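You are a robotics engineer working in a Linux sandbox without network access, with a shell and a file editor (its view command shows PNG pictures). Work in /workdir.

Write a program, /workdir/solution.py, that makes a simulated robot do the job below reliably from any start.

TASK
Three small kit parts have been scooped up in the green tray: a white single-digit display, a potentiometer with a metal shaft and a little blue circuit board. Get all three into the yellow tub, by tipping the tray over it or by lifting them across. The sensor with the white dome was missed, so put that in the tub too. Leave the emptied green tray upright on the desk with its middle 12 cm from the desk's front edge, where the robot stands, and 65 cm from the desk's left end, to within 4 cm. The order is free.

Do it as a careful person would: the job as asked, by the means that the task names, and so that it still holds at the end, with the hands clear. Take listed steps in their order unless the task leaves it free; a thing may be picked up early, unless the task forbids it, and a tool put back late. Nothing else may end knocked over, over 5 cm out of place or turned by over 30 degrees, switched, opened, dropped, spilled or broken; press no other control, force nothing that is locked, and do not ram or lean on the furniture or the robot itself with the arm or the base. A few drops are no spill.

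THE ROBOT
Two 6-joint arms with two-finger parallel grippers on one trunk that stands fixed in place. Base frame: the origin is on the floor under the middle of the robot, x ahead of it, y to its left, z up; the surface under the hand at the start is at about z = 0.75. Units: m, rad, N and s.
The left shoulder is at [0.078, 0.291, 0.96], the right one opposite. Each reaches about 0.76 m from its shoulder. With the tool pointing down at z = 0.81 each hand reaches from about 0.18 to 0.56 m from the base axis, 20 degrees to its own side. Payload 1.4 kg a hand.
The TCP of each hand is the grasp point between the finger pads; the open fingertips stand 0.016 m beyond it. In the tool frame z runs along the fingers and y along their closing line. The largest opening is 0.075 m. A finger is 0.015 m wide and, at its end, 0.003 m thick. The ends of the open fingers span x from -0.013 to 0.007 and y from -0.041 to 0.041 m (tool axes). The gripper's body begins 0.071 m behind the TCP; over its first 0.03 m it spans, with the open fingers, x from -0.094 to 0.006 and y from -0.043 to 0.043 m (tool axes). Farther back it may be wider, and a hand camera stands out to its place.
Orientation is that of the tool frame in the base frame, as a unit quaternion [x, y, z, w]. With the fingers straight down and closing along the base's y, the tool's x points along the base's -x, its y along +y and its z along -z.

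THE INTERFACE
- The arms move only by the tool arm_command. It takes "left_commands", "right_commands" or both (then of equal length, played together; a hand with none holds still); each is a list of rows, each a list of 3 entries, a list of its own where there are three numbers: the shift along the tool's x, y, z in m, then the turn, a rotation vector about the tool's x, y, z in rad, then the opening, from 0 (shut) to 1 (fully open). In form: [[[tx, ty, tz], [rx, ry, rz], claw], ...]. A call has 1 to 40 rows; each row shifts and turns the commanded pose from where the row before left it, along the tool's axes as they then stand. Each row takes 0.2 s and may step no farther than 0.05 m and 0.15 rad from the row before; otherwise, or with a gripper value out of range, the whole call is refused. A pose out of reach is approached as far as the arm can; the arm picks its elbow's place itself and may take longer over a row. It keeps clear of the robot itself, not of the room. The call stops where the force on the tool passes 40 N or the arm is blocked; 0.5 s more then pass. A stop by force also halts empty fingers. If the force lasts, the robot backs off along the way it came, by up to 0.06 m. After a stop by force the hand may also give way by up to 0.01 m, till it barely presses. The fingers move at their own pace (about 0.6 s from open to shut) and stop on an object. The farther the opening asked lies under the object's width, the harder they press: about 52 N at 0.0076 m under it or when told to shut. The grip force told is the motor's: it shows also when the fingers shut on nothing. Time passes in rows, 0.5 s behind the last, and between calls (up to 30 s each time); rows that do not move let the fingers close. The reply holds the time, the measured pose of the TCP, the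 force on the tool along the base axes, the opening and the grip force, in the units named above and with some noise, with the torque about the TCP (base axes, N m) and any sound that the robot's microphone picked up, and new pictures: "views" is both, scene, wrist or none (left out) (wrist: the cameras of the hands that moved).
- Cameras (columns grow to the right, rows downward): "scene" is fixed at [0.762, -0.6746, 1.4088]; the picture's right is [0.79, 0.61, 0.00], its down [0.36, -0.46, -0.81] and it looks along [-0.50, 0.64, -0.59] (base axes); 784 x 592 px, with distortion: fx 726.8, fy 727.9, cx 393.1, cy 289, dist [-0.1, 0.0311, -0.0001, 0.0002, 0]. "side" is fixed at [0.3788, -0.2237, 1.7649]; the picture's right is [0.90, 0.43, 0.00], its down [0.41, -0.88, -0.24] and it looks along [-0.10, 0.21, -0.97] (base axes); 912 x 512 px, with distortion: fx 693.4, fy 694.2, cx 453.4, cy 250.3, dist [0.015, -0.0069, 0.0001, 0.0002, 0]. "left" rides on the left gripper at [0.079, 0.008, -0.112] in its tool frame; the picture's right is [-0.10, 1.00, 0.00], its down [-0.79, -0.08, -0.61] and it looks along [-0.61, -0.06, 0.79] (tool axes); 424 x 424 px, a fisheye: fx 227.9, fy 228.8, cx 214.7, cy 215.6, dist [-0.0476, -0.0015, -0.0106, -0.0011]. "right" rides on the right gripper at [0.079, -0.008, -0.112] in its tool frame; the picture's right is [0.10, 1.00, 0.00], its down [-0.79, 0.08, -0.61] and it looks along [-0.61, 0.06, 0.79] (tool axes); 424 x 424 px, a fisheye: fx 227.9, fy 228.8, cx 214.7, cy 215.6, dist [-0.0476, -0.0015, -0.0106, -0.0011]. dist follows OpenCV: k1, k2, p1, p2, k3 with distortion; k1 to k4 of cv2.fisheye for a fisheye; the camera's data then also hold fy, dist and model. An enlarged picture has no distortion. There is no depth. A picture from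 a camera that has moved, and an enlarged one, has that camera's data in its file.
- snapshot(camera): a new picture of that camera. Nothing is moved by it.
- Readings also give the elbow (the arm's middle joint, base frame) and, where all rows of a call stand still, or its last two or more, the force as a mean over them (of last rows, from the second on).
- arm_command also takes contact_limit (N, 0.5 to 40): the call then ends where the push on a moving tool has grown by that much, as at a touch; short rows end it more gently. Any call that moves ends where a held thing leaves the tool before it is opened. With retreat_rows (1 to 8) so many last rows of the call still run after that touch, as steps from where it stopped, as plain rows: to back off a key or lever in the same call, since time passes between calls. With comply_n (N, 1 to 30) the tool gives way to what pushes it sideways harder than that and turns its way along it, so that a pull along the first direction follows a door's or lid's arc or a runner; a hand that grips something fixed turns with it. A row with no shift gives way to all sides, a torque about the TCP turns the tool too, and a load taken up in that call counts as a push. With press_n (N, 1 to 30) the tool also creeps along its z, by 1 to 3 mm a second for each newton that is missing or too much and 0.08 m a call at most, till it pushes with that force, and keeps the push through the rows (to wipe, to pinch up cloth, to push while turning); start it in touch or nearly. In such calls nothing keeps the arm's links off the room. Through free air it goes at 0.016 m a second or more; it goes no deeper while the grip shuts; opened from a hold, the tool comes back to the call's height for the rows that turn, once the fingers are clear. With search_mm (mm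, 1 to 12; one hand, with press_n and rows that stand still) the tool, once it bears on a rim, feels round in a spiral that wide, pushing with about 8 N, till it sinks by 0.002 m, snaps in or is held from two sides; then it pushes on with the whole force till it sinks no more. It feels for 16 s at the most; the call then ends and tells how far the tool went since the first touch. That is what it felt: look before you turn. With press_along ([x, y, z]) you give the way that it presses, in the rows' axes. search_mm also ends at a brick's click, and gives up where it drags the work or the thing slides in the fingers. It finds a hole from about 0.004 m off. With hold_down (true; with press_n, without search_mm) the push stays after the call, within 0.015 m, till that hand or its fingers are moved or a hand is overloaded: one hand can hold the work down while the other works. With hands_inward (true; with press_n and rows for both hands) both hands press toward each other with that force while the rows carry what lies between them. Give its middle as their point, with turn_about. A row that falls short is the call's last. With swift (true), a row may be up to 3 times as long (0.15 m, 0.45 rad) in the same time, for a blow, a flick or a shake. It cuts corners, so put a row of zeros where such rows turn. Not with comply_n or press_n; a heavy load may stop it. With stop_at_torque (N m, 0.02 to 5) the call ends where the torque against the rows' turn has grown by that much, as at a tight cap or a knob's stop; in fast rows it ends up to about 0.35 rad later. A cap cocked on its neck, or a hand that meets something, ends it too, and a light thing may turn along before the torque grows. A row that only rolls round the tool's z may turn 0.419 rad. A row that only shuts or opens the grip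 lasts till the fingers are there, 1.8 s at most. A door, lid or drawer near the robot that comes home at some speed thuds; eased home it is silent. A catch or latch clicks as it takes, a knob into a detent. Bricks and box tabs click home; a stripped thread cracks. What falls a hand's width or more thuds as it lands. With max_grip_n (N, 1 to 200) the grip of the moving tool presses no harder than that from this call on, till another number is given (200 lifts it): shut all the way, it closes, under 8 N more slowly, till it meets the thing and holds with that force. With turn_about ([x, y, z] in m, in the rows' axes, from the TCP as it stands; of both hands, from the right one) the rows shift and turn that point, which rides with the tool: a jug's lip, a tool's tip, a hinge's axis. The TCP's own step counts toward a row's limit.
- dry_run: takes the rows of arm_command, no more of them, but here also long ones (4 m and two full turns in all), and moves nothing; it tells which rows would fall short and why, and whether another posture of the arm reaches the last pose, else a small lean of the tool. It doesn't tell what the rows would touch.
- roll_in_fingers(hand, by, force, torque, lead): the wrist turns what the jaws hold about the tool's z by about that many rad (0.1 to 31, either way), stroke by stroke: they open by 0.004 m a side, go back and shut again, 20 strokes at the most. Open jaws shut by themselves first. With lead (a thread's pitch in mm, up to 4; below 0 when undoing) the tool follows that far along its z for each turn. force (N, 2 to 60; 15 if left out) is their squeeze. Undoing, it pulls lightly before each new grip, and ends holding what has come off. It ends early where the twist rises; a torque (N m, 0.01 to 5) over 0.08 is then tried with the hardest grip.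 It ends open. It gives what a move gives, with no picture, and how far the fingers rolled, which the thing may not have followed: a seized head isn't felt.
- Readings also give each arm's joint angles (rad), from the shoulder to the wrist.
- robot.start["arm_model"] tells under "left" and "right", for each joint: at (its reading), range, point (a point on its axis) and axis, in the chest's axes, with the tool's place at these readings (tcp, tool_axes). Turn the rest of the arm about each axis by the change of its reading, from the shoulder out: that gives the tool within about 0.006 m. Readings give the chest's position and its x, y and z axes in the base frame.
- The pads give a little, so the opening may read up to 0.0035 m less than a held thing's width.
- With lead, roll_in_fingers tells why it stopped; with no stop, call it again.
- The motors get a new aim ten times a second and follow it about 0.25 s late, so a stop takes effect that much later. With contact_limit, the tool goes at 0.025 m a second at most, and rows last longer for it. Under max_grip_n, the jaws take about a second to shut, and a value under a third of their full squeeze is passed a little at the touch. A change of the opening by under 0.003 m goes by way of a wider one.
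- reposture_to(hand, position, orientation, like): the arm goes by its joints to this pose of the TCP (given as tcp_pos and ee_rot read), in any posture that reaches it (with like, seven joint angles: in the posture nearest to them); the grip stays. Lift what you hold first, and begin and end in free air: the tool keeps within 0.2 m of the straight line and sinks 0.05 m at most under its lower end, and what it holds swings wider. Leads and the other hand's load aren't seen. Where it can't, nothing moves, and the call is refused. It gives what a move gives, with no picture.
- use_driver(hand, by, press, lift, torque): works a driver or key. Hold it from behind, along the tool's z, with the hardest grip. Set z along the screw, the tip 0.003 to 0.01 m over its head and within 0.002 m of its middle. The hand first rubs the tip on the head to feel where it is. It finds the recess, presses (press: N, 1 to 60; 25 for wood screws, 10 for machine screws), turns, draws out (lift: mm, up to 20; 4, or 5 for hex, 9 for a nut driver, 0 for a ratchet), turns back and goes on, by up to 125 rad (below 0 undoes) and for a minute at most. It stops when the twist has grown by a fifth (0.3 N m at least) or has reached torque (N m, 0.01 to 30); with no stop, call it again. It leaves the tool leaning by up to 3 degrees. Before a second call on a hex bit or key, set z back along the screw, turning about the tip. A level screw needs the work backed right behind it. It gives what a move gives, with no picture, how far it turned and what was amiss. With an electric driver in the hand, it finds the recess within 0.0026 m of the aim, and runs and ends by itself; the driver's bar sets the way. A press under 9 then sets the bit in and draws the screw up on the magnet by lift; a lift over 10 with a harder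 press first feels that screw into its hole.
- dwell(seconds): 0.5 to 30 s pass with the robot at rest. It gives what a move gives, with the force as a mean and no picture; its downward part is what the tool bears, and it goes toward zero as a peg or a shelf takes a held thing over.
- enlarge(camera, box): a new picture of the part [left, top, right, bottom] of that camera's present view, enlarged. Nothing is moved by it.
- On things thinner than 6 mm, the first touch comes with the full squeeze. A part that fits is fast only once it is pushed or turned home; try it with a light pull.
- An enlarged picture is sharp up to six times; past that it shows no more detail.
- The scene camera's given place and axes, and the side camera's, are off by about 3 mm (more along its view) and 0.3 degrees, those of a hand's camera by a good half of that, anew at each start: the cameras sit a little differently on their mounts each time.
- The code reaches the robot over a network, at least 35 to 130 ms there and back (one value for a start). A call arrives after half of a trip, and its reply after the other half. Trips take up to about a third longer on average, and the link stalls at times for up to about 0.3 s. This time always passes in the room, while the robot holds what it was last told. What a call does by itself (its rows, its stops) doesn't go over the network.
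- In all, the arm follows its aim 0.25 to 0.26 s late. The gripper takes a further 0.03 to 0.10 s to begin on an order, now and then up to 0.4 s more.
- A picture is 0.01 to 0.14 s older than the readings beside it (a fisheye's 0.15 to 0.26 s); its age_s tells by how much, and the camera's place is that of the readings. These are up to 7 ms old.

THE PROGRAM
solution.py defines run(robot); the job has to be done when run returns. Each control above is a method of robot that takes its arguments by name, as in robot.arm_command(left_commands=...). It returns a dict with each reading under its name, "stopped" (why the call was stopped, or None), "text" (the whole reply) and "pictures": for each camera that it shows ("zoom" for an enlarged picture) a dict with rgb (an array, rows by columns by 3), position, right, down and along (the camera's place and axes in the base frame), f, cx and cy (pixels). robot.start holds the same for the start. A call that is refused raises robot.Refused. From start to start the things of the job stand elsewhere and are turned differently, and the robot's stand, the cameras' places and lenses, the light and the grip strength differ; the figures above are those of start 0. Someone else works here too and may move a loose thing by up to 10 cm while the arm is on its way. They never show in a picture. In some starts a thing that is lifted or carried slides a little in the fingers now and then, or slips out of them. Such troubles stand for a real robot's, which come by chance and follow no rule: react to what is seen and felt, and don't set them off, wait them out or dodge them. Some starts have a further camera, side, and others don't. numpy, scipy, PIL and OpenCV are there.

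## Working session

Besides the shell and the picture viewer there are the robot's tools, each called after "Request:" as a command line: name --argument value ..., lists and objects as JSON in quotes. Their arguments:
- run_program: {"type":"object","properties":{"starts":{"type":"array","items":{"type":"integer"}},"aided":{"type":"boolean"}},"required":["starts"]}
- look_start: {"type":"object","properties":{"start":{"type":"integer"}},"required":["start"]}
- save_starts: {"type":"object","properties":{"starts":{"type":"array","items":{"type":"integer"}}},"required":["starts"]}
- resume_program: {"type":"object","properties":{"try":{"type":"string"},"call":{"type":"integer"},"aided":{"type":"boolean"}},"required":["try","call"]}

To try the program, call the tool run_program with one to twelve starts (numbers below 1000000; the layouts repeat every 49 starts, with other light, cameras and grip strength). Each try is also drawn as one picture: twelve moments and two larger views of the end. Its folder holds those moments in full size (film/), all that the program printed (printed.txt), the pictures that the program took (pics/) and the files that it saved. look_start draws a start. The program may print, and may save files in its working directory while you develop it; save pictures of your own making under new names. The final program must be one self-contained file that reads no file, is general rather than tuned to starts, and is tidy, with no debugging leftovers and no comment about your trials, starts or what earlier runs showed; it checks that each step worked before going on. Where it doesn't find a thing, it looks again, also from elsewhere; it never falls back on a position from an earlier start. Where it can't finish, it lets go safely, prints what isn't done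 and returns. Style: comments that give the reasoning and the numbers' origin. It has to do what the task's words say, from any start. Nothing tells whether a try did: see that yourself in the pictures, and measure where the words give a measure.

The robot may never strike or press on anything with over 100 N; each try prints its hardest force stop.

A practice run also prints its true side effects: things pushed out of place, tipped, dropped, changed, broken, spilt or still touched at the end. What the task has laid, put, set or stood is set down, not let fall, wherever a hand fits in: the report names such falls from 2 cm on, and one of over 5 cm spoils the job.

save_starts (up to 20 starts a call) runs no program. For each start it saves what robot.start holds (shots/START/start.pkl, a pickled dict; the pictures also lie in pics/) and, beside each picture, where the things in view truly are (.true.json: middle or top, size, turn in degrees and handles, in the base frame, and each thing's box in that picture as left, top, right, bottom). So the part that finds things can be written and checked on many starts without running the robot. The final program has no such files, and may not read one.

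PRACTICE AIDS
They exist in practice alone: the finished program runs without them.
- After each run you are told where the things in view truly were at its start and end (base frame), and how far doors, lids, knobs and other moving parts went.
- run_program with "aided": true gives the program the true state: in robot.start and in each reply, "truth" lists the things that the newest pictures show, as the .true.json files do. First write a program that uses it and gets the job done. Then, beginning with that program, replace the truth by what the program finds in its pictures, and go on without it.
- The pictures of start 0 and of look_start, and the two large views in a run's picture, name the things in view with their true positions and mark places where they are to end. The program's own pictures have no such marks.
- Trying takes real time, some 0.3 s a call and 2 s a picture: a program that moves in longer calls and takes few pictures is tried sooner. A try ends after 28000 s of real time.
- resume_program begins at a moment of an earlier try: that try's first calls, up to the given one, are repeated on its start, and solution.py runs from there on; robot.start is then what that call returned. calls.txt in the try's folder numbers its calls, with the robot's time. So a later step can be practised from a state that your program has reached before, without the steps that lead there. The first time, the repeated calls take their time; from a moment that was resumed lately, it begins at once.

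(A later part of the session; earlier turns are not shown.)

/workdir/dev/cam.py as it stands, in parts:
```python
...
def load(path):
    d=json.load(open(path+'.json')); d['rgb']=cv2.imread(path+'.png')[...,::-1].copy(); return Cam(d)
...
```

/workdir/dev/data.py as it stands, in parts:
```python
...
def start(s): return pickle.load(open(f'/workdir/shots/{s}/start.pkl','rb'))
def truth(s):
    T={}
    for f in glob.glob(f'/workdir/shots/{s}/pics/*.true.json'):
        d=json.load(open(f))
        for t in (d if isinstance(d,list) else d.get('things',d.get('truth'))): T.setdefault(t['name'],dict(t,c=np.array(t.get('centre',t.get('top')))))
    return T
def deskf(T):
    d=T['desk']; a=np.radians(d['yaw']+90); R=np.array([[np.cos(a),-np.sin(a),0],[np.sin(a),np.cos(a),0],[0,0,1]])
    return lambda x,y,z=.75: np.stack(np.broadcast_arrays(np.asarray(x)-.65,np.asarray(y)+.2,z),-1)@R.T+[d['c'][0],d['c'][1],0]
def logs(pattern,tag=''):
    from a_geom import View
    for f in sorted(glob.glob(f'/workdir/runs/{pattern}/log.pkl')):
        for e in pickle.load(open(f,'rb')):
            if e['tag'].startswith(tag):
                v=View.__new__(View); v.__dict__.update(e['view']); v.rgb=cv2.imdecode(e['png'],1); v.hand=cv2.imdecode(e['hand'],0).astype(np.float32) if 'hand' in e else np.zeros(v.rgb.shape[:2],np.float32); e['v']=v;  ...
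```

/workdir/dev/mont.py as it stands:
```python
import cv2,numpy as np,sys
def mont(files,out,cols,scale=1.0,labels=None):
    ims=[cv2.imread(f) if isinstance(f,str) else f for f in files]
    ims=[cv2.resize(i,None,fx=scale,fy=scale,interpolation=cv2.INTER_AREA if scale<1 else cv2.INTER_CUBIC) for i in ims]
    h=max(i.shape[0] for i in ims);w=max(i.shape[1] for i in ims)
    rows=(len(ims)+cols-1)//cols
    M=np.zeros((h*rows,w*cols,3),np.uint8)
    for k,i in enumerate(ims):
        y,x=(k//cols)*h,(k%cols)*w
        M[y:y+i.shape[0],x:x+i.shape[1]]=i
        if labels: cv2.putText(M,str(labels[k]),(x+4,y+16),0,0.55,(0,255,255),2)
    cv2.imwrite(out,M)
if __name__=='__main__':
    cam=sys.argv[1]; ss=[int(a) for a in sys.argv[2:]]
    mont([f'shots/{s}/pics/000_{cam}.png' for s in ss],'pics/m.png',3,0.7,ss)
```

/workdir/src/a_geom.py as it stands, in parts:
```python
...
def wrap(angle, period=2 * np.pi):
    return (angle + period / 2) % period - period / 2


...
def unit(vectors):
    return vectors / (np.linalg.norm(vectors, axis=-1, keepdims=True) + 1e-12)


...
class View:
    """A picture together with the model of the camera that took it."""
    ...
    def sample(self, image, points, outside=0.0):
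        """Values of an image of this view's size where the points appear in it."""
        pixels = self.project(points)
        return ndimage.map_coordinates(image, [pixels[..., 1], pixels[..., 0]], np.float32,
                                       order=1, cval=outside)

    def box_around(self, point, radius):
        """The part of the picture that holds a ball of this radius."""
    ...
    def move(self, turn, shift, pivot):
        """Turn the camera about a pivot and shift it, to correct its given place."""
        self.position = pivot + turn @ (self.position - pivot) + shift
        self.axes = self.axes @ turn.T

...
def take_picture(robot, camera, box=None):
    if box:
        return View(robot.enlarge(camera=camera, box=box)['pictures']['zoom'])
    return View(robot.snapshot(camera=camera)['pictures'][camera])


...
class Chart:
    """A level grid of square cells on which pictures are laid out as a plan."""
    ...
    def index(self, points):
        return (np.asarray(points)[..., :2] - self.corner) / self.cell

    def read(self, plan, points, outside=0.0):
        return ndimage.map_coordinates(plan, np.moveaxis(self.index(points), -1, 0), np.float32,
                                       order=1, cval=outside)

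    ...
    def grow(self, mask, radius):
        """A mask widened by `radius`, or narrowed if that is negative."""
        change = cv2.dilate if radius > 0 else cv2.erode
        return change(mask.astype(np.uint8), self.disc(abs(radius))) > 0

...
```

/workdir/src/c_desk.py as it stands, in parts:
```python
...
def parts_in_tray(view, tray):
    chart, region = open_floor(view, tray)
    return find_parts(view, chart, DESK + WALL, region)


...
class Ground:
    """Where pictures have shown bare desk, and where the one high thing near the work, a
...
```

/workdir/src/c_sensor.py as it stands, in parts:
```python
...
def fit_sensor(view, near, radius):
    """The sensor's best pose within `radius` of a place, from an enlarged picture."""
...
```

```bash
cd /workdir; cat src/c_sensor.py dev/watch.py dev/spy.py dev/data.py dev/sh.py
```

```text
from a_geom import *


# ---------------------------------------------------------------- the sensor

def rectangle(half_x, half_y, z, step=0.003):
    """Points round a level rectangle, and their outward normals."""
    points, normals = [], []
    for sign in (1, -1):
        for x in np.arange(step / 2, half_x, step):
            points += [(x, sign * half_y, z), (-x, sign * half_y, z)]
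            normals += [(0, sign, 0)] * 2
        for y in np.arange(step / 2, half_y, step):
            points += [(sign * half_x, y, z), (sign * half_x, -y, z)]
            normals += [(sign, 0, 0)] * 2
    return np.array(points), np.array(normals, float)


class Sensor:
    """The sensor on its feet: a green board that carries a white plinth and the dome.
    Its pose is the middle of the board's top, then its yaw. Sizes are from pictures."""

    BOARD = (0.012, 0.016)
    PLINTH, PLINTH_TOP = 0.0115, 0.0031
    DOME, DOME_MIDDLE = 0.0107, 0.003
    FEET = 0.0103
    STANDING = DESK + 0.002 + FEET

    def __init__(self, pose, likeness):
        self.middle, self.yaw, self.likeness = pose[:3], pose[3], likeness

    @property
    def core(self):
        return self.middle + self.DOME_MIDDLE * UP

    @property
    def floor(self):
        return self.middle[2] - self.FEET

    @staticmethod
    def whiteness(view):
        return view.colours.grey * np.clip((view.colours.light - 40) / 30, 0, 1)

    @classmethod
    def score_turns(cls, view, places, reach):
        """For each place the best score, and the yaw that gives it."""
        yaws = degrees(0, 165, 15)
        scores = np.array([np.concatenate([
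            cls.score(view, np.c_[some, np.full(len(some), yaw)], reach)
            for some in np.array_split(places, len(places) // 1000 + 1)]) for yaw in yaws])
        return scores.max(0), yaws[scores.argmax(0)]

    @classmethod
    def score(cls, view, poses, reach):
        """How well the picture fits each pose, from 0 to 1: outlines that differ from what
        lies `reach` beside them, green at the board's ends, and a white dome."""
        middles, axes = poses[:, None, :3], rot(poses[:, 3:] * UP)
        # All is worked out in the sensor's own axes.
        eye = (view.position - middles) @ axes
        dome = cls.DOME_MIDDLE * UP
        sight = unit(dome - eye)
        level = unit(np.cross(sight, UP))

        def seen(image, points):
            return view.sample(image, middles + points @ np.swapaxes(axes, 1, 2))

        def past_dome(points):
            return np.linalg.norm(np.cross(dome - eye, unit(points - eye)), axis=-1) > cls.DOME + 3e-4

        def past(points, half, z):
            rays = points - eye
            crossing = points + rays * (z - points[..., 2:]) / rays[..., 2:]
            return (abs(crossing[..., :2]) > half).any(-1)

        def past_top(points):
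            return past_dome(points) & past(points, cls.PLINTH, cls.PLINTH_TOP)

        def edge(points, normals, visible):
            """How much brighter the inside is, and how long each piece of edge looks."""
            rays = unit(points - eye)
            along = np.cross(np.cross(normals, UP), rays)
            across = unit(along * np.sign(dot(along, normals))[..., None])
            return step(points, across), visible * np.linalg.norm(along, axis=-1)

        def step(points, across):
            return np.tanh(2.5 * (seen(view.colours.shade, points - reach * across)
                                  - seen(view.colours.shade, points + reach * across)))

        def mean(values, weights):
            return (values * weights).sum(1) / (weights.sum(1) + 1)

        board, board_normals = rectangle(*cls.BOARD, 0.0)
        plinth, plinth_normals = rectangle(cls.PLINTH, cls.PLINTH, cls.PLINTH_TOP)
        angles = degrees(-10, 190, 12.5)[:, None]
        radial = np.cos(angles) * level + np.sin(angles) * np.cross(level, sight)
        skyline = dome + cls.DOME * radial
        x, y, z, side = grid([-0.009, 0.009], [-0.013, 0.013], [-0.004, -0.0065, -0.009], [-1, 1])
        feet = np.stack([x, y, z], -1) + 0.002 * side[:, None] * level
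        board_edge = edge(board, board_normals, past_top(board))
        plinth_edge = edge(plinth, plinth_normals, past_dome(plinth))
        # The plinth's sides and what lies behind the dome may be brighter or darker.
        edges = mean(np.hstack([board_edge[0], abs(plinth_edge[0]), abs(step(skyline, radial)),
                                -step(feet, side[:, None] * level)]),
                     np.hstack([board_edge[1], plinth_edge[1],
                                past(skyline, cls.PLINTH, cls.PLINTH_TOP) & (skyline[..., 2] > cls.PLINTH_TOP),
                                past(feet, cls.BOARD, 0.0) & past(feet, cls.BOARD, -0.0016)]))
        ends = np.stack(grid([-0.009, -0.006, -0.003, 0.003, 0.006, 0.009], [-0.0137, 0.0137], [0]), -1)
        green = mean(seen(np.clip(-view.colours.red / 0.3, 0, 1), ends), past_top(ends))
        face = dome + np.hstack([0.004 * radial[:, ::4], 0.008 * radial[:, 2:-2:2]])
        white = seen(cls.whiteness(view), face).mean(1)
        return white * (0.6 * edges + 0.4 * green)

    @property
    def cloud(self):
        """Points on the board, the feet, the plinth and the dome."""
        turn, rise = grid(degrees(0, 337.5, 22.5), np.radians([10, 25, 45, 70]))
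        dome = self.DOME * (heading(turn) * np.cos(rise)[:, None] + UP * np.sin(rise)[:, None])
        points = np.vstack([rectangle(*self.BOARD, 0.0)[0],
                            rectangle(0.010, 0.013, -0.006, 0.006)[0],
                            rectangle(0.010, 0.013, -self.FEET, 0.012)[0],
                            rectangle(self.PLINTH, self.PLINTH, self.PLINTH_TOP)[0],
                            dome + self.DOME_MIDDLE * UP])
        return self.middle + points @ rot(self.yaw * UP).T


def fit_sensor(view, near, radius):
    """The sensor's best pose within `radius` of a place, from an enlarged picture."""
    sight = unit(near - view.position)
    level = unit(np.cross(sight, UP))
    directions = np.array([level, np.cross(level, sight), sight])
    steps = np.arange(-radius, radius + 1e-6, 0.002)
    places = near + np.stack(grid(steps, steps, [0.0]), -1) @ directions
    places = places[view.sample(Sensor.whiteness(view), places + 0.008 * UP) > 0.3]
    if not len(places):
        return Sensor(np.r_[near, 0], 0.0)
    scores, yaws = Sensor.score_turns(view, places, 0.0015)
    spread = np.diag([0.0, 0.0, 0.0, 0.1])
    spread[:3, :3] = [[0.001], [0.001], [0.006]] * directions
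    fits = []
    for start in np.argsort(-scores)[:3]:
        pose = np.r_[places[start], yaws[start]]
        for reach, scale in ((0.0007, 1.0), (0.00035, 0.4)):
            pose, likeness = climb(lambda poses: Sensor.score(view, poses, reach), pose, scale * spread, 4)
        fits.append(Sensor(pose, likeness))
    return max(fits, key=lambda fit: fit.likeness)


def sensor_candidates(view, count):
    """Places in a whole picture that may hold the sensor, the likeliest first."""
    points = WORKSPACE.at(Sensor.STANDING)
    white = view.sample(Sensor.whiteness(view), points + 0.008 * UP)
    # The dome is white all over, and what lies round it is not.
    spots = (cv2.blur(white, (3, 3)) > 0.6) & (cv2.blur(white, (15, 15)) < 0.8)
    scores = np.zeros_like(white)
    if spots.any():
        scores[spots] = Sensor.score_turns(view, points[spots], 0.002)[0]
    return [np.r_[place, Sensor.STANDING] for _, place in WORKSPACE.peaks(scores, 0.025, count)]
from spy import *
import f_job,d_plan,functools
from f_job import *
from t13 import eul
from data import deskf
mm=lambda x:(np.asarray(x)*1000).round(1)
def trace(spy,obj,name,before=None,after=None):
    f=getattr(obj,name)
    @functools.wraps(f)
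    def g(*a,**k):
        if before: before(*a,**k)
        try: r=f(*a,**k)
        except Trouble as e:
            if not hasattr(e,'seen'): e.seen=1; spy.note('TROUBLE',name,e)
            raise
        if after: after(r,*a,**k)
        return r
    setattr(obj,name,g)
def instrument(S,J):
    T=S.T
    def err(k):
        t=T.get(KEY[0] if k is TRAY else KEY[1]); b=J.bins.get(k)
        if not b: return ['none']
        if not t: return [b.middle[:2].round(3),np.degrees(b.yaw).round(1)]
        return mm((b.middle-t['c'])[:2]),np.degrees(wrap(b.yaw-np.radians(t['yaw']),k.period)).round(1)
    def insp(r,arm,k,*a): S.note('inspect',arm.side,k.name,*err(k),np.degrees(arm.error[:6]).round(1),mm(arm.error[6:]).round()); keep(S,'inspect '+k.name,r,bin=(J.bins[k].middle,J.bins[k].yaw))
    trace(S,J,'inspect',after=insp)
    trace(S,J,'glance',after=lambda r,arm,k:S.note('glance',k.name,mm(r),*err(k)))
    def surv(r):
        S.note('survey',*err(TRAY),*err(TUB))
        for c,v in J.fixed.items(): keep(S,'parked '+c,v)
    trace(S,J,'survey',after=surv)
    trace(S,J,'search',before=lambda arm,k:S.note('SEARCH',k.name))
    trace(S,J,'approach',after=lambda r,arm,p,*a:S.note('approach',arm.side,mm(r),eul(p,arm),'o',mm(p.opening),'err',mm(arm.pose[0]-p.place),'bend %.2f'%(arm.joints[2]-.24)))
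    trace(S,J,'sight_sensor',after=lambda r,arm:S.note('sight',round(r.likeness,2),r.middle,np.degrees(r.yaw).round()))
    trace(S,J,'sight_stray',after=lambda r,arm,p:S.note('stray',p,r.middle,int(r.area*1e6)))
    trace(S,J,'lookout',after=lambda r,*a:r and keep(S,'lookout',r))
    trace(S,J,'count',after=lambda r:S.note('count',J.parts_done,J.sensor_done,int(J.filled*1e6)))
    def goal(r):
        S.note('goal',J.goal)
        if 'desk' in T: S.note('goal err',mm((J.goal-deskf(T)(.28,.1))@rot(UP*np.radians(T['desk']['yaw']+90))))
    trace(S,J,'find_goal',after=goal)
    for n in('shift_tray','take_from_tray','take_sensor','find_goal','recover','fetch_part','fetch_sensor','deliver','put_back'):
        trace(S,J,n,before=lambda *a,n=n:S.note('==',n))
    for a in J.arms:
        trace(S,a,'fingers',after=lambda r,o,**k:S.note('  fingers',round(o,4),r))
        trace(S,a,'check_eye',after=lambda r,a=a:S.note('  eye',a.side,r,mm(a.eye_error)))
        trace(S,a,'look',after=lambda r,*p,a=a:keep(S,('zoom ' if p else 'wide ')+a.side,r,pose=a.pose,at=p))
    def fs(r,v,near,rad): S.note('  fit_sensor',near,round(r.likeness,2)); keep(S,'sensor',v,near=near,r=rad)
    trace(S,f_job,'fit_sensor',after=fs)
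    trace(S,f_job,'parts_in_tray',after=lambda r,*a:S.note('  parts',[int(p.area*1e6) for p in r]))
    trace(S,f_job,'find_front',after=lambda r,*a:S.note('  front',round(np.degrees(r.inward),1),r.point,round(r.length,2)))
    trace(S,f_job,'find_end',after=lambda r,*a:S.note('  end',r))
    trace(S,f_job,'fit_rim',after=lambda r,*a,**k:r[2]<.7 and S.note('  rim share',round(r[2],2)))
    trace(S,J.ground,'newcomers',after=lambda r,*a:S.note('  newcomers',[p[:2].round(3) for p in r]))
def run(robot,side=True):
    S=Spy(robot,side); J=Job(S); instrument(S,J)
    try: J.work(); print(J.undone() or 'Done')
    except Exception: S.note(traceback.format_exc()); print('CRASH',traceback.format_exc()[-200:])
    dump()
"""Development harness: records truth, pictures and moves; not part of the final program."""
import sys; sys.path.insert(0,'/workdir/src'); sys.path.insert(0,'/workdir/dev')
import pickle,time,traceback,warnings,numpy as np,cv2
warnings.simplefilter('ignore'); np.set_printoptions(suppress=True,linewidth=200,precision=4)
OUT=open('notes.txt','w'); LOG=[]
KEY=('parts tray','spent cell tub','motion sensor','single-digit display','potentiometer','motor driver board')
class Spy:
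    def __init__(s,robot,side=True):
        s.robot=robot; s.start=dict(robot.start); s.T={}; s.t=0; s.n=0; s.Refused=robot.Refused; s.upd(robot.start)
        if not side: s.start['pictures']={k:v for k,v in s.start['pictures'].items() if k!='side'}
    def upd(s,r):
        s.t=r.get('time',s.t)
        for t in r.get('truth',[]):
            n=t['name']; c=np.array(t.get('centre',t.get('top')))
            if n in KEY and n in s.T and np.linalg.norm((c-s.T[n]['c'])[:2])>.003: s.note('   MOVED',n,s.T[n]['c'],'->',c,t.get('yaw'),t.get('tilt'))
            s.T[n]=dict(t,c=c)
    def note(s,*a): print('%5.1f #%d'%(s.t,s.n),*a,file=OUT,flush=True)
    def __getattr__(s,name):
        f=getattr(s.robot,name)
        def call(**kw):
            r=f(**kw); s.n+=1; s.upd(r)
            if name=='arm_command':
                ex=[l for l in r['text'].split('\n') if not l.startswith(('left_','right_','chest','time','left joints','right joints'))]
                if ex or r['stopped']: s.note('   TEXT',r['stopped'],ex)
                for side in('left','right'):
                    if side+'_commands' in kw and np.linalg.norm(r[side+'_contact_force'])>18: s.note('   FORCE',r[side+'_contact_force'],r[side+'_tcp_pos'])
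            return r
        return call
def keep(spy,tag,v,**kw):
    d={k:np.copy(x) if isinstance(x,np.ndarray) else x for k,x in v.__dict__.items() if k not in('rgb','colours','hand')}
    LOG.append(dict(tag=tag,n=spy.n,png=cv2.imencode('.png',v.rgb)[1],view=d,hand=cv2.imencode('.png',np.uint8(v.hand>.1))[1],T={k:spy.T[k] for k in KEY+('desk',) if k in spy.T},**kw))
def dump(): pickle.dump(LOG,open('log.pkl','wb'))
def trace(spy,obj,name,before=None,after=None):
    f=getattr(obj,name)
    def g(*a,**k):
        if before: before(*a,**k)
        r=f(*a,**k)
        if after: after(r,*a,**k)
        return r
    setattr(obj,name,g)
import sys,json,pickle,glob; sys.path.insert(0,'/workdir/src'); sys.path.insert(0,'/workdir/dev')
import numpy as np,cv2
from mont import mont
np.set_printoptions(suppress=True,linewidth=200,precision=4)
def start(s): return pickle.load(open(f'/workdir/shots/{s}/start.pkl','rb'))
def truth(s):
    T={}
    for f in glob.glob(f'/workdir/shots/{s}/pics/*.true.json'):
        d=json.load(open(f))
        for t in (d if isinstance(d,list) else d.get('things',d.get('truth'))): T.setdefault(t['name'],dict(t,c=np.array(t.get('centre',t.get('top')))))
    return T
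def deskf(T):
    d=T['desk']; a=np.radians(d['yaw']+90); R=np.array([[np.cos(a),-np.sin(a),0],[np.sin(a),np.cos(a),0],[0,0,1]])
    return lambda x,y,z=.75: np.stack(np.broadcast_arrays(np.asarray(x)-.65,np.asarray(y)+.2,z),-1)@R.T+[d['c'][0],d['c'][1],0]
def logs(pattern,tag=''):
    from a_geom import View
    for f in sorted(glob.glob(f'/workdir/runs/{pattern}/log.pkl')):
        for e in pickle.load(open(f,'rb')):
            if e['tag'].startswith(tag):
                v=View.__new__(View); v.__dict__.update(e['view']); v.rgb=cv2.imdecode(e['png'],1); v.hand=cv2.imdecode(e['hand'],0).astype(np.float32) if 'hand' in e else np.zeros(v.rgb.shape[:2],np.float32); e['v']=v; e['run']=f.split('/')[-2]; yield e
# python sh.py pattern cols size tag1 tag2 ... : montage of logged pictures
from data import *
pat,cols,size=sys.argv[1],int(sys.argv[2]),int(sys.argv[3]); ims=[];lab=[]
for p in pat.split(','):
  for e in logs(p):
    if any(e['tag']==t or (t.endswith('*') and e['tag'].startswith(t[:-1])) for t in sys.argv[4:]):
        i=e['v'].rgb[...,::-1]; k=size/max(i.shape[:2]); i=cv2.resize(i,None,fx=k,fy=k,interpolation=cv2.INTER_AREA)
        if not e['tag'].startswith(('parked','zoom s')) and e['v'].position[2]<1.35: i=i[::-1,::-1]
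        ims.append(np.ascontiguousarray(i)); lab.append(e['run'][9:]+' #%d '%e['n']+e['tag'])
mont(ims,'/tmp/a.png',cols,1.0,lab)
```

```bash
cd /workdir; ls runs/021_start3; grep -n "take_sensor" runs/021_start3/notes.txt | head; awk '{ if ($2 ~ /^#(19[0-9]|20[0-9]|21[0-9]|22[0-9])$/) print }' runs/021_start3/notes.txt | cut -c1-220 | head -70; sed -n 195,222p runs/021_start3/calls.txt | cut -c1-200
```

```text
calls.txt
film
film.png
log.pkl
notes.txt
pics
printed.txt
solution.py
86:212.1 #130 == take_sensor
116:315.5 #198 TROUBLE take_sensor the right hand did not get where it was sent
120:324.8 #204 == take_sensor
126:349.4 #217 TROUBLE take_sensor the fingers met something on their way in
201:598.8 #342 == take_sensor
207:621.3 #350 TROUBLE take_sensor the right hand did not get where it was sent
211:631.0 #356 == take_sensor
220:656.9 #368 == take_sensor
249:753.8 #431 TROUBLE take_sensor the right hand did not get where it was sent
253:763.1 #437 == take_sensor
300.1 #190   fit_sensor [ 0.68   -0.509   0.7623] 0.4
302.1 #192   fit_sensor [ 0.647  -0.509   0.7623] 0.38
303.8 #194   fit_sensor [ 0.659  -0.116   0.7623] 0.82
311.0 #197   fit_sensor [ 0.6619 -0.1138  0.7623] 0.84
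311.0 #197 sight 0.84 [ 0.6654 -0.1111  0.7609] 145.0
315.5 #198 TROUBLE take_sensor the right hand did not get where it was sent
315.5 #198 == recover
317.6 #199   fingers 0.046 0.046
324.8 #204 survey [-1.6  6.5] -0.4 [-1.2  6.3] -0.5
324.8 #204 == take_sensor
336.5 #207   fit_sensor [ 0.6654 -0.1111  0.7609] 0.79
336.5 #207 sight 0.79 [ 0.6666 -0.1108  0.7618] 144.0
341.3 #210   fit_sensor [ 0.6666 -0.1108  0.7618] 0.62
341.3 #210 sight 0.62 [ 0.6676 -0.1129  0.7619] 147.0
349.4 #217 approach right 13.1   3.5 y  38 t 46 r  -0 o 39.1 err [ 6.4  1.5 11.4] bend 0.31
349.4 #217 TROUBLE take_sensor the fingers met something on their way in
349.4 #217 == recover
351.5 #218   fingers 0.046 0.046
358.9 #223 survey [-1.7  6.4] -0.4 [-1.3  6.3] -0.5
358.9 #223 == fetch_sensor
358.9 #223 == take_from_tray
367.1 #226 inspect left green tray [-4.4  6.6] -0.8 [-0.4  2.  -0.4  0.1 -0.7 -0.9] [-2.  9. 10.]
367.1 #226   parts []
195 310.0 s arm_command
196 311.0 s dwell
197 311.1 s enlarge
198 315.5 s arm_command
199 317.6 s arm_command
200 319.6 s arm_command
201 324.8 s arm_command
202 324.8 s snapshot
203 326.8 s enlarge
204 327.6 s enlarge
205 335.5 s arm_command
206 336.5 s dwell
207 336.6 s enlarge
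208 340.2 s arm_command
209 341.3 s dwell
210 341.3 s enlarge
211 344.1 s arm_command
212 344.8 s arm_command
213 345.6 s arm_command
214 346.3 s arm_command
215 347.9 s arm_command
216 348.6 s arm_command
217 349.4 s arm_command
218 351.5 s arm_command
219 353.5 s arm_command
220 358.9 s arm_command
221 358.9 s snapshot
222 360.7 s enlarge
```

```bash
cd /workdir; cat > solution.py <<'E'
def run(robot):
    print(robot.start['text'])
    print([k for k in robot.start])
E
cat runs/021_start28/notes.txt | grep -n "TEXT" | head -5 | cut -c1-400; cat runs/021_start3/printed.txt | cut -c1-150 | head -20
```

```text
83:218.2 #116    TEXT None ["right hand out of reach, approached as far as the arm can: row 10 (row 10: the arm would meet the robot's body; short by 0.003 m and 0.0 rad)"]
84:219.0 #117    TEXT None ["right hand out of reach, approached as far as the arm can: row 1 (row 1: the arm would meet the robot's body; short by 0.006 m and 0.0 rad)"]
85:219.8 #118    TEXT None ["right hand out of reach, approached as far as the arm can: row 1 (row 1: the arm would meet the robot's body; short by 0.006 m and 0.0 rad)"]
110:278.0 #146    TEXT None ["right hand out of reach, approached as far as the arm can: row 5 (row 5: the arm would meet the robot's body; short by 0.001 m and 0.07 rad)"]
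111:287.4 #148    TEXT None ["right hand out of reach, approached as far as the arm can: row 1 (row 1: the arm would meet the robot's body; short by 0.005 m and 0.035 rad)"]
Trouble in take_sensor: the right hand did not get where it was sent
Trouble in take_sensor: the fingers met something on their way in
Trouble in fetch_sensor: what looked like a dropped thing is none
Trouble in fetch_sensor: what looked like a dropped thing is none
Trouble in fetch_sensor: the right hand did not get where it was sent
Trouble in fetch_sensor: the fingers met something on their way in
Trouble in fetch_sensor: the right hand did not get where it was sent
Trouble in fetch_sensor: what looked like a dropped thing is none
Trouble in take_sensor: the right hand did not get where it was sent
Trouble in take_sensor: the sensor is not where it was
Trouble in take_sensor: the right hand did not get where it was sent
Trouble in take_sensor: the right hand did not get where it was sent
['the sensor was not seen to reach the tub']
```

Request:
resume_program --try "021_start3" --call 198 --aided true

```text
start 3: the program ran to its end; ended at 315 s after 0 calls; force stops 0; side effects: motion sensor is still touched; picture: runs/022_start3/film.png
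truly, at the start (base frame, m): motion sensor middle [0.669, -0.107, 0.764], turned -34.0 degrees; spent cell tub top [0.306, -0.112, 0.752], turned -50.0 degrees; motor driver board middle [0.487, 0.1, 0.76], turned -90.0 degrees; single-digit display middle [0.425, 0.097, 0.759], turned -90.0 degrees; potentiometer middle [0.456, 0.105, 0.762], turned -90.0 degrees; parts tray middle [0.442, 0.11, 0.763], turned 0.0 degrees; desk middle [0.7, -0.2, 0.375], turned -90.0 degrees; potentiometer shaft middle [0.468, 0.1, 0.762], turned to 0.0 degrees (shut 0.0, open 300.0); spent cell tub middle [0.306, -0.112, 0.775], turned -50.0 degrees; sleeved remote control middle [0.57, -0.344, 0.756], turned -168.0 degrees; left kit box clip middle [0.607, 0.261, 0.766], turned to 80.0 degrees (shut 0.0, open 80.0); fresh alkaline cell middle [0.608, -0.49, 0.761], turned -90.0 degrees; kit box lid middle [0.642, 0.164, 0.772], turned to 186.0 degrees (shut 0.0, open 186.0); sealed character display pack middle [0.529, -0.214, 0.761], turned 0.0 degrees; fan rig switch middle [0.549, -0.67, 0.779], slid to 0.0 (shut 0.0, open 0.008); jumper wire middle [0.584, -0.029, 0.755], turned 0.0 degrees
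truly, at the end (base frame, m): motion sensor middle [0.67, -0.106, 0.764], turned -35.0 degrees; spent cell tub top [0.306, -0.112, 0.752], turned -50.0 degrees; motor driver board middle [0.296, -0.102, 0.771], turned -141.0 degrees; single-digit display middle [0.297, -0.101, 0.758], turned -141.0 degrees; potentiometer middle [0.314, -0.123, 0.76], turned -142.0 degrees; parts tray middle [0.336, 0.098, 0.762], turned 0.0 degrees; desk middle [0.7, -0.2, 0.375], turned -90.0 degrees; contact spring middle [0.707, -0.126, 0.761], slid to -0.0 (shut 0.0, open 0.008); sealed controller board pack middle [0.586, -0.109, 0.76], turned 0.0 degrees; ultrasonic sensor middle [0.596, -0.159, 0.759], turned -105.0 degrees; jumper wire middle [0.676, -0.046, 0.756], turned 0.0 degrees; black battery lead middle [0.687, -0.18, 0.755]; red battery lead middle [0.69, -0.181, 0.755]; contact spring middle [0.721, -0.153, 0.761], slid to -0.0 (shut 0.0, open 0.008); rainbow ribbon cable middle [0.617, -0.017, 0.766], turned 0.0 degrees; contact spring middle [0.735, -0.094, 0.761], slid to -0.0 (shut 0.0, open 0.008)
truly, parts that move: potentiometer shaft turns from 0 (shut) to 300 (open) degrees: 0 at the start, 0 to 0 on the way, 0 at the end; left kit box clip turns from 0 (shut) to 80 (open) degrees: 80 at the start, 80 to 80 on the way, 80 at the end; kit box lid turns from 0 (shut) to 186 (open) degrees: 186 at the start, 186 to 186 on the way, 186 at the end; fan rig switch slides from 0 (shut) to 8 (open) mm: 0 at the start, 0 to 0 on the way, 0 at the end; contact spring slides from 0 (shut) to 8 (open) mm: -0 at the start, -0 to -0 on the way, -0 at the end
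time: 315.5
left_tcp_pos: [0.2218, 0.4842, 0.9551]
left_ee_rot: [-0.422, 0.887, 0.084, 0.166]
left_contact_force: [0.7, 0.9, 0.0]
left_ft_torque: [0.07, -0.01, 0.01]
left_width: 0.0748
left_gripper_force: 0.0
left_joint angles: [-0.84, -0.279, 0.0, 2.166, 0.883, 1.599, 0.044]
left_elbow: [0.025, 0.261, 1.2141]
right_tcp_pos: [0.6514, -0.1116, 0.7862]
right_ee_rot: [-0.438, 0.828, 0.186, 0.297]
right_contact_force: [-6.2, -1.0, 4.2]
right_ft_torque: [-0.05, -0.09, -0.06]
right_width: 0.038
right_gripper_force: 0.0
right_joint angles: [0.215, 1.384, 0.0, 0.443, 0.784, 1.065, -0.618]
right_elbow: [0.3331, -0.2412, 1.0091]
right joints allow a turn about the tool's z of: [0.0, -1.396]
chest position: [0.0001, -0.0002, 0.9599]
chest axes: [[1.0, 0.0, 0.0001], [0.0, 1.0, 0.0], [-0.0001, 0.0, 1.0]]
['stopped', 'text', 'time', 'left_tcp_pos', 'left_ee_rot', 'left_contact_force', 'left_ft_torque', 'left_width', 'left_gripper_force', 'left_joint angles', 'left_elbow', 'right_tcp_pos', 'right_ee_rot', 'right_contact_force', 'right_ft_torque', 'right_width', 'right_gripper_force', 'right_joint angles', 'right_elbow', "right joints allow a turn about the tool's z of", 'chest position', 'chest axes', 'truth', 'pictures', 'arm_model']
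```

```bash
cd /workdir; cat > solution.py <<'E'
import sys; sys.path.insert(0,'/workdir/src')
from a_geom import *
def run(robot):
    print('\n'.join(l for l in robot.start['text'].split('\n') if l.startswith('right')))
    v=take_picture(robot,'scene'); p=np.array([0.66,-0.11,0.77])
    a=take_picture(robot,'scene',v.box_around(p,0.1)); 
    v=take_picture(robot,'side'); b=take_picture(robot,'side',v.box_around(p,0.1))
    c=take_picture(robot,'right')
    cv2.imwrite('/tmp/a.png',np.hstack([cv2.resize(x.rgb[...,::-1],(600,600)) for x in (a,b,c)]))
    cv2.imwrite('m.png',np.hstack([cv2.resize(x.rgb[...,::-1],(600,600)) for x in (a,b,c)]))
E
```

```text
(no output)
```

Request:
resume_program --try "021_start3" --call 217 --aided true

```text
start 3: the program ran to its end; ended at 350 s after 5 calls; force stops 0; side effects: motion sensor is still touched; picture: runs/023_start3/film.png
truly, at the start (base frame, m): motion sensor middle [0.669, -0.107, 0.764], turned -34.0 degrees; spent cell tub top [0.306, -0.112, 0.752], turned -50.0 degrees; motor driver board middle [0.487, 0.1, 0.76], turned -90.0 degrees; single-digit display middle [0.425, 0.097, 0.759], turned -90.0 degrees; potentiometer middle [0.456, 0.105, 0.762], turned -90.0 degrees; parts tray middle [0.442, 0.11, 0.763], turned 0.0 degrees; desk middle [0.7, -0.2, 0.375], turned -90.0 degrees; potentiometer shaft middle [0.468, 0.1, 0.762], turned to 0.0 degrees (shut 0.0, open 300.0); spent cell tub middle [0.306, -0.112, 0.775], turned -50.0 degrees; sleeved remote control middle [0.57, -0.344, 0.756], turned -168.0 degrees; left kit box clip middle [0.607, 0.261, 0.766], turned to 80.0 degrees (shut 0.0, open 80.0); fresh alkaline cell middle [0.608, -0.49, 0.761], turned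 -90.0 degrees; kit box lid middle [0.642, 0.164, 0.772], turned to 186.0 degrees (shut 0.0, open 186.0); sealed character display pack middle [0.529, -0.214, 0.761], turned 0.0 degrees; fan rig switch middle [0.549, -0.67, 0.779], slid to 0.0 (shut 0.0, open 0.008); jumper wire middle [0.584, -0.029, 0.755], turned 0.0 degrees
truly, at the end (base frame, m): motion sensor middle [0.671, -0.106, 0.764], turned -35.0 degrees; spent cell tub top [0.306, -0.112, 0.752], turned -50.0 degrees; motor driver board middle [0.296, -0.102, 0.771], turned -141.0 degrees; potentiometer middle [0.314, -0.123, 0.76], turned -142.0 degrees; parts tray middle [0.336, 0.098, 0.762], turned 0.0 degrees; desk middle [0.7, -0.2, 0.375], turned -90.0 degrees; contact spring middle [0.707, -0.127, 0.761], slid to -0.0 (shut 0.0, open 0.008); contact spring middle [0.734, -0.094, 0.761], slid to -0.0 (shut 0.0, open 0.008); contact spring middle [0.721, -0.153, 0.761], slid to -0.0 (shut 0.0, open 0.008); battery holder middle [0.735, -0.137, 0.76], turned 29.0 degrees; jumper wire middle [0.675, -0.046, 0.756], turned 0.0 degrees; black battery lead middle [0.686, -0.18, 0.755]; contact spring middle [0.748, -0.121, 0.761], slid to -0.0 (shut 0.0, open 0.008); red battery lead middle [0.69, -0.182, 0.755]; humidity sensor middle [0.698, -0.195, 0.755], turned 3.0 degrees; contact spring middle [0.736, -0.179, 0.761], slid to -0.0 (shut 0.0, open 0.008)
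truly, parts that move: potentiometer shaft turns from 0 (shut) to 300 (open) degrees: 0 at the start, 0 to 0 on the way, 0 at the end; left kit box clip turns from 0 (shut) to 80 (open) degrees: 80 at the start, 80 to 80 on the way, 80 at the end; kit box lid turns from 0 (shut) to 186 (open) degrees: 186 at the start, 186 to 186 on the way, 186 at the end; fan rig switch slides from 0 (shut) to 8 (open) mm: 0 at the start, 0 to 0 on the way, 0 at the end; contact spring slides from 0 (shut) to 8 (open) mm: -0 at the start, -0 to -0 on the way, -0 at the end; speed knob turns from 0 (shut) to 270 (open) degrees: 0 at the start, 0 to 0 on the way, 0 at the end
right_tcp_pos: [0.6788, -0.109, 0.7838]
right_ee_rot: [-0.441, 0.802, 0.178, 0.362]
right_contact_force: [12.9, 1.8, 1.4]
right_ft_torque: [-0.05, 0.12, 0.04]
right_width: 0.038
right_gripper_force: 0.3
right_joint angles: [0.202, 1.37, 0.0, 0.546, 0.555, 1.038, -0.613]
right_elbow: [0.3331, -0.2442, 1.0131]
right joints allow a turn about the tool's z of: [0.175, -1.396]
```

View /workdir/runs/023_start3/m.png

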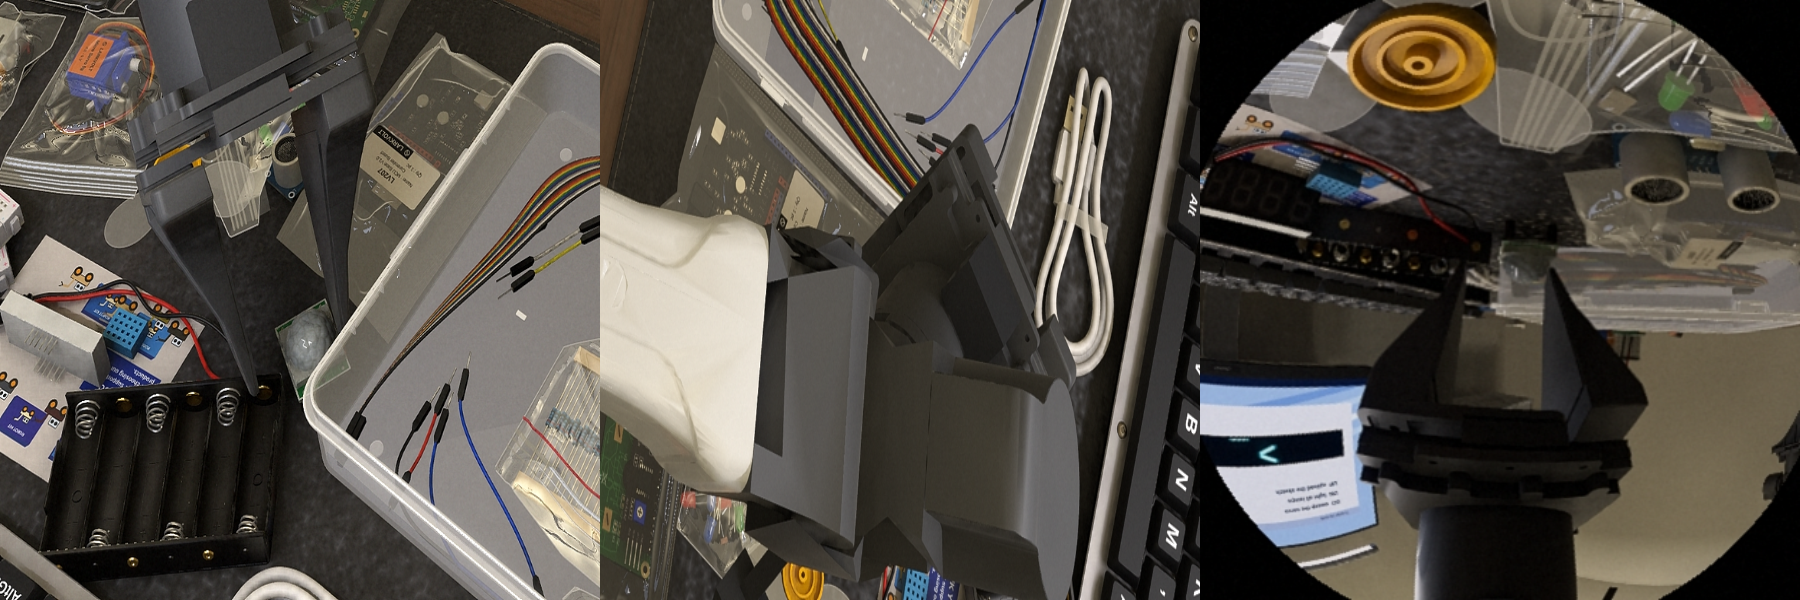

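```bash
cd /workdir/dev; cat t23.py; cat > t50.py <<'E'
from data import *
from f_job import *
import sys
s=int(sys.argv[1]); S=start(s); T=truth(s)
c=T['motion sensor']['c']; ch=Chart(c,0.09,0.0003)
ims=[]
for cam in('scene','side'):
    v=View(S['pictures'][cam]); g=Ground(); g.add(v)
    for z in(0.762,0.788):
        im=np.stack([v.sample(v.rgb[...,k].astype(np.float32),ch.at(z)) for k in (2,1,0)],-1).astype(np.uint8)
        m=WORKSPACE.read(np.float32(WORKSPACE.grow(g.box&~g.bare,0.003)),ch.at(z))>.5
        im[m&~ch.grow(m,-0.0004)]=(0,0,255)
        i=ch.index(c).astype(int); cv2.circle(im,(i[1],i[0]),4,(0,255,0),-1)
        ims.append(np.ascontiguousarray(im[::-1,::-1]))
mont(ims,'/tmp/a.png',4,0.7,['scene .762','scene .788','side .762','side .788'])
E
python t50.py 3
```

```text
from t13 import *
import warnings; warnings.simplefilter('ignore')
for s in map(int,sys.argv[1:]):
    t0=time.time();st=start(s);T=truth(s);f=deskf(T); a=Arm(R_(st),'right'); y0=np.radians(T['desk']['yaw']+90)
    S=Sensor(np.r_[f(.619,-.107,.7623),y0+np.radians(-34)],1); G=Ground(); G.add(View(st['pictures']['scene']));G.add(View(st['pictures']['side']))
    gs=plan_grasp(a,G.heaps(np.linalg.norm((WORKSPACE.at(0)-S.middle)[...,:2],axis=-1)<.029),S)
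    H=HANDS['right'][0]; cam=(H[H[:,0]>.06]@gs.axes.T+gs.place)[:,2].min()
    print('%2d'%s,eul(gs,a),'o%.0f'%(gs.opening*1000),'%.0fs'%(time.time()-t0),((S.core-gs.place)@gs.axes*1000).round(1),'cam %.3f'%cam)
```

View /tmp/a.png

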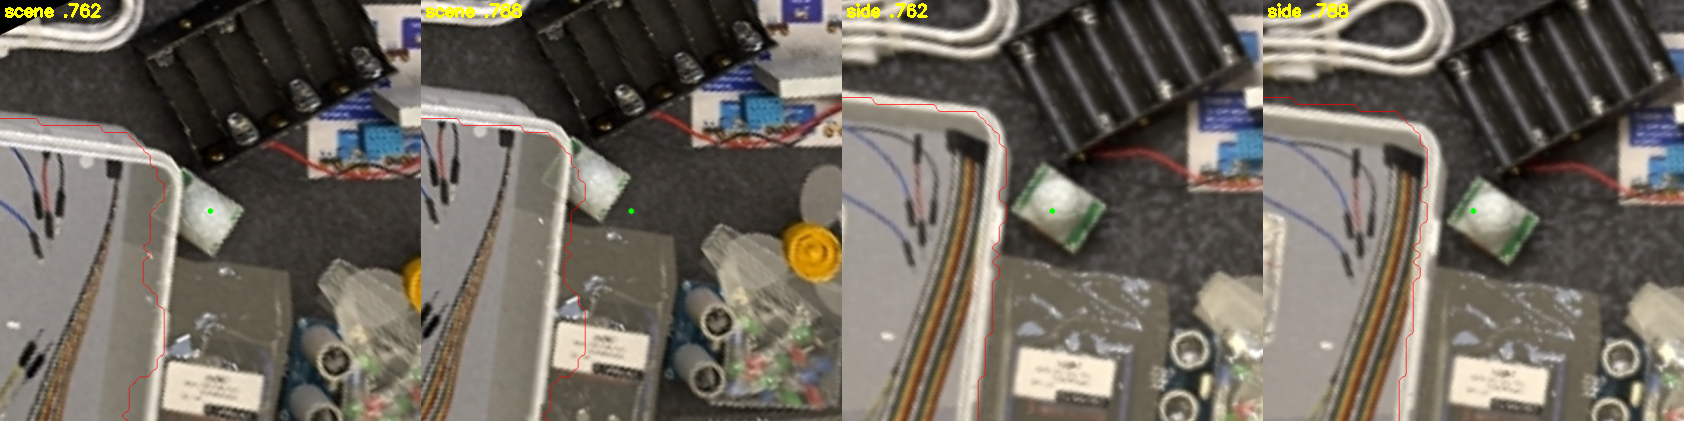

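```bash
cd /workdir/dev; python -c "
from data import *
T=truth(0)
c=T['motion sensor']['c']
for k,t in T.items():
    if np.linalg.norm((t['c']-c)[:2])<.16 and 'spring' not in k: print(k,{a:b for a,b in t.items() if a not in('name','c','box')})
" | cut -c1-200
```

```text
motion sensor {'centre': [0.619, -0.107, 0.764], 'size': [0.025, 0.032, 0.024], 'yaw': -34.0, 'tilt': 0, 'foot_top_z': [0.752, 0.776]}
desk {'centre': [0.65, -0.2, 0.375], 'size': [1.9, 0.98, 0.75], 'yaw': -90.0, 'tilt': 0, 'foot_top_z': [0.0, 0.75]}
```

```bash
cd /workdir/dev; python -c "
from data import *
T=truth(0)
print(list(T))
"; cd ..; python - <<'E'
import pickle,glob
import numpy as np
for f in sorted(glob.glob('runs/02[01]*/log.pkl'))[:1]:
    L=pickle.load(open(f,'rb')); print(f,len(L))
E
grep -h -o "[a-z ]*kit box[a-z ]* middle \[[^]]*\][^;]*" -r runs/*/*.txt | sort | uniq -c | head; cat start0/pics/000_side.json | head -c 1500
```

```text
['motion sensor', 'spent cell tub', 'motor driver board', 'single-digit display', 'potentiometer', 'parts tray', 'desk', 'remote right key', 'remote three key', 'remote six key', 'remote nine key', 'remote hash key', 'remote up key', 'remote ok key', 'remote down key', 'remote two key']
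runs/020_start0/log.pkl 11
{"position": [0.3788, -0.2237, 1.7649], "right": [0.9043, 0.427, 0.0], "down": [0.4147, -0.8784, -0.2377], "along": [-0.1015, 0.2149, -0.9713], "f": 693.4, "cx": 453.4, "cy": 250.3, "fy": 694.2, "dist": [0.015, -0.0069, 0.0001, 0.0002, 0], "model": "radial", "age_s": 0.036}
```

```bash
cd /workdir/dev; cat > t51.py <<'E'
from data import *
from f_job import *
ims=[];lab=[]
for e in logs('0[12]*','sensor'):
    v=e['v']
    if 'motion sensor' not in e['T'] or 'desk' not in e['T']: continue
    t=e['T']['motion sensor']
    if np.linalg.norm((e['near']-t['c'])[:2])>.02 or np.linalg.norm((deskf(e['T'])(.619,-.107)-t['c'])[:2])>.002: continue
    sight=unit(t['c']-v.position)
    if sight[2]>-.75: continue
    f=fit_sensor(v,e['near'],e['r'])
    if f.likeness<.6: continue
    v.move(np.eye(3),np.r_[0,0,.7623]-f.middle,np.zeros(3))
    y=f.yaw+wrap(np.radians(t['yaw'])-f.yaw,np.pi)+np.radians(34)
    ch=Chart((0,0),0.04,0.00025)
    im=np.stack([v.sample(v.rgb[...,k].astype(np.float32),ch.at(.788)@rot(UP*y).T) for k in (2,1,0)],-1).astype(np.uint8)
    for k in range(-30,31,10):
        im[::4,160+4*k]=(0,0,255); im[160+4*k,::4]=(0,0,255)
    ims.append(np.ascontiguousarray(im[::-1,::-1])); lab.append(e['run'][:3]+e['run'][9:]+' %s'%(sight@rot(UP*y))[:2].round(2))
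    if len(ims)==10: break
mont(ims,'/tmp/a.png',5,1.0,lab)
E
python t51.py
```

```text
(no output)
```

View /tmp/a.png

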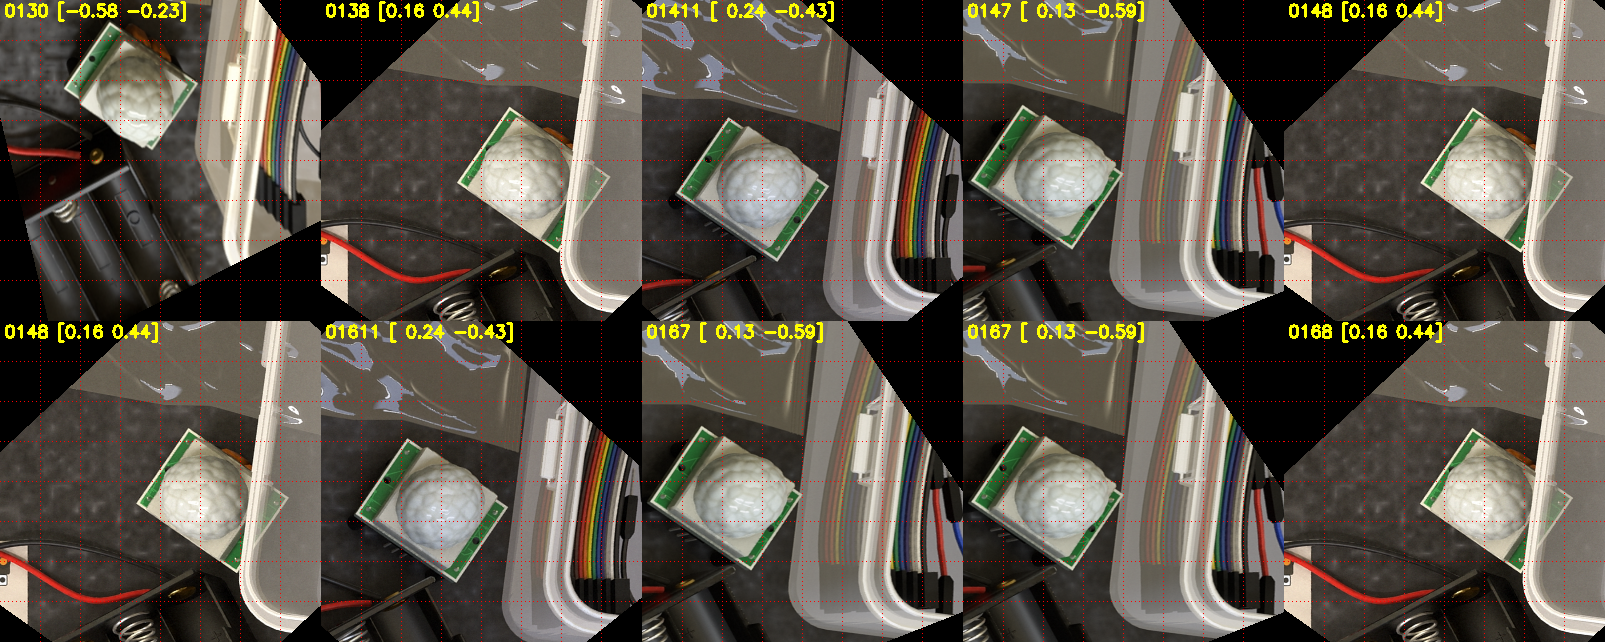

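```bash
cd /workdir; grep -B9 -A12 "caught nothing" runs/021_start12/notes.txt | cut -c1-190 | head -40; echo ------; grep -B9 -A3 "caught nothing" runs/021_start14/notes.txt | cut -c1-190 | head -30
```

```text
195.2 #116   rim share 0.64
195.2 #116 inspect left green tray [ 1.8 -1.9] -0.1 [ 0.1  0.2 -0.1 -0.5  0.9  0.7] [-2. -2.  1.]
195.2 #116   parts [281]
201.3 #119   rim share 0.34
201.3 #119   rim share 0.34
201.3 #119 glance green tray 2.2 [ 3.7 -1.7] -0.3
207.5 #124 approach left 0.7   9.0 y -23 t 42 r  -0 o 34.0 err [-0.3 -0.5  0.2] bend 1.14
209.4 #125    TEXT stopped in row 1 (left hand): the held thing left the tool; the commanded pose is now the measured one ['stopped in row 1 (left hand): the held thing left the tool; the co
211.1 #126   fingers 0.0 0.0
211.1 #126 TROUBLE take_from_tray the fingers caught nothing
211.1 #126 == recover
212.9 #127   fingers 0.02 0.02
220.7 #132 survey [ 3.2 -1.3] 0.3 [ 1.7 -2.1] 0.3
220.7 #132 == take_from_tray
229.8 #135 inspect left green tray [ 2.2 -2.1] -0.1 [ 0.1  0.3 -0.2 -0.5  0.9  0.7] [-2. -2.  1.]
229.8 #135   parts [387]
235.1 #138   rim share 0.38
235.1 #138   rim share 0.34
235.1 #138 glance green tray 2.0 [ 3.6 -1.3] -0.5
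242.0 #144 approach left 0.2  12.0 y -23 t 42 r  -0 o 35.7 err [ 0.   0.1 -0.2] bend 1.15
244.3 #145   fingers 0.0 0.021
246.7 #146 == deliver
------
726.1 #455 == take_from_tray
730.8 #458 inspect right green tray [4.4 0.9] -0.6 [ 0.7 -0.2 -0.1 -1.2  0.5  0.7] [ 1. -5. -1.]
730.8 #458   parts [252]
736.9 #461   rim share 0.66
736.9 #461   rim share 0.68
736.9 #461 glance green tray 1.9 [3.9 2.2] -0.2
742.5 #465 approach right 1.0   3.5 y  68 t  0 r   0 o 35.0 err [0.6 0.7 0.4] bend 1.51
745.4 #466    MOVED potentiometer [ 0.38  -0.116  0.76 ] -> [ 0.376 -0.14   0.76 ] -138.0 0
745.4 #466   fingers 0.0 0.0
745.4 #466 TROUBLE take_from_tray the fingers caught nothing
745.4 #466 == recover
747.2 #467   fingers 0.02 0.0199
755.5 #472 survey [ 4.6 -1.9] -0.1 [ 3. -2.] 0.2
```

```bash
cd /workdir/dev; cat > t52.py <<'E'
from data import *
from f_job import *
ims=[];lab=[]
for pat,ns in (('021_start12',(116,135)),('021_start14',(458,))):
  for e in logs(pat,'inspect green'):
    if e['n'] not in ns: continue
    v=e['v']; b=Bin(TRAY,*e['bin']); parts=parts_in_tray(v,b); ch=Chart(b.middle,0.075,0.0003)
    im=np.stack([v.sample(v.rgb[...,k].astype(np.float32),ch.at(.758)) for k in (2,1,0)],-1).astype(np.uint8)
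    for p in parts:
        m=p.chart.read(p.level,ch.at(0),1)<0; im[m&~ch.grow(m,-0.0004)]=(0,0,255)
    ims.append(np.ascontiguousarray(im[::-1,::-1])); lab.append(pat+' %d'%e['n'])
    print({k:(t['c'].round(3),t['yaw'],t.get('size')) for k,t in e['T'].items() if k in('motor driver board','potentiometer')})
mont(ims,'/tmp/a.png',3,1.0,lab)
E
python t52.py
```

```text
{'potentiometer': (array([0.361, 0.002, 0.764]), -31.0, [0.026, 0.015, 0.017]), 'motor driver board': (array([0.565, 0.03 , 0.758]), -138.0, [0.022, 0.028, 0.013])}
{'potentiometer': (array([0.361, 0.002, 0.764]), -31.0, [0.026, 0.015, 0.017]), 'motor driver board': (array([0.564, 0.031, 0.758]), -140.0, [0.022, 0.028, 0.013])}
{'potentiometer': (array([ 0.38 , -0.116,  0.76 ]), -129.0, [0.026, 0.015, 0.017]), 'motor driver board': (array([ 0.21 , -0.173,  0.758]), 103.0, [0.022, 0.028, 0.013])}
```

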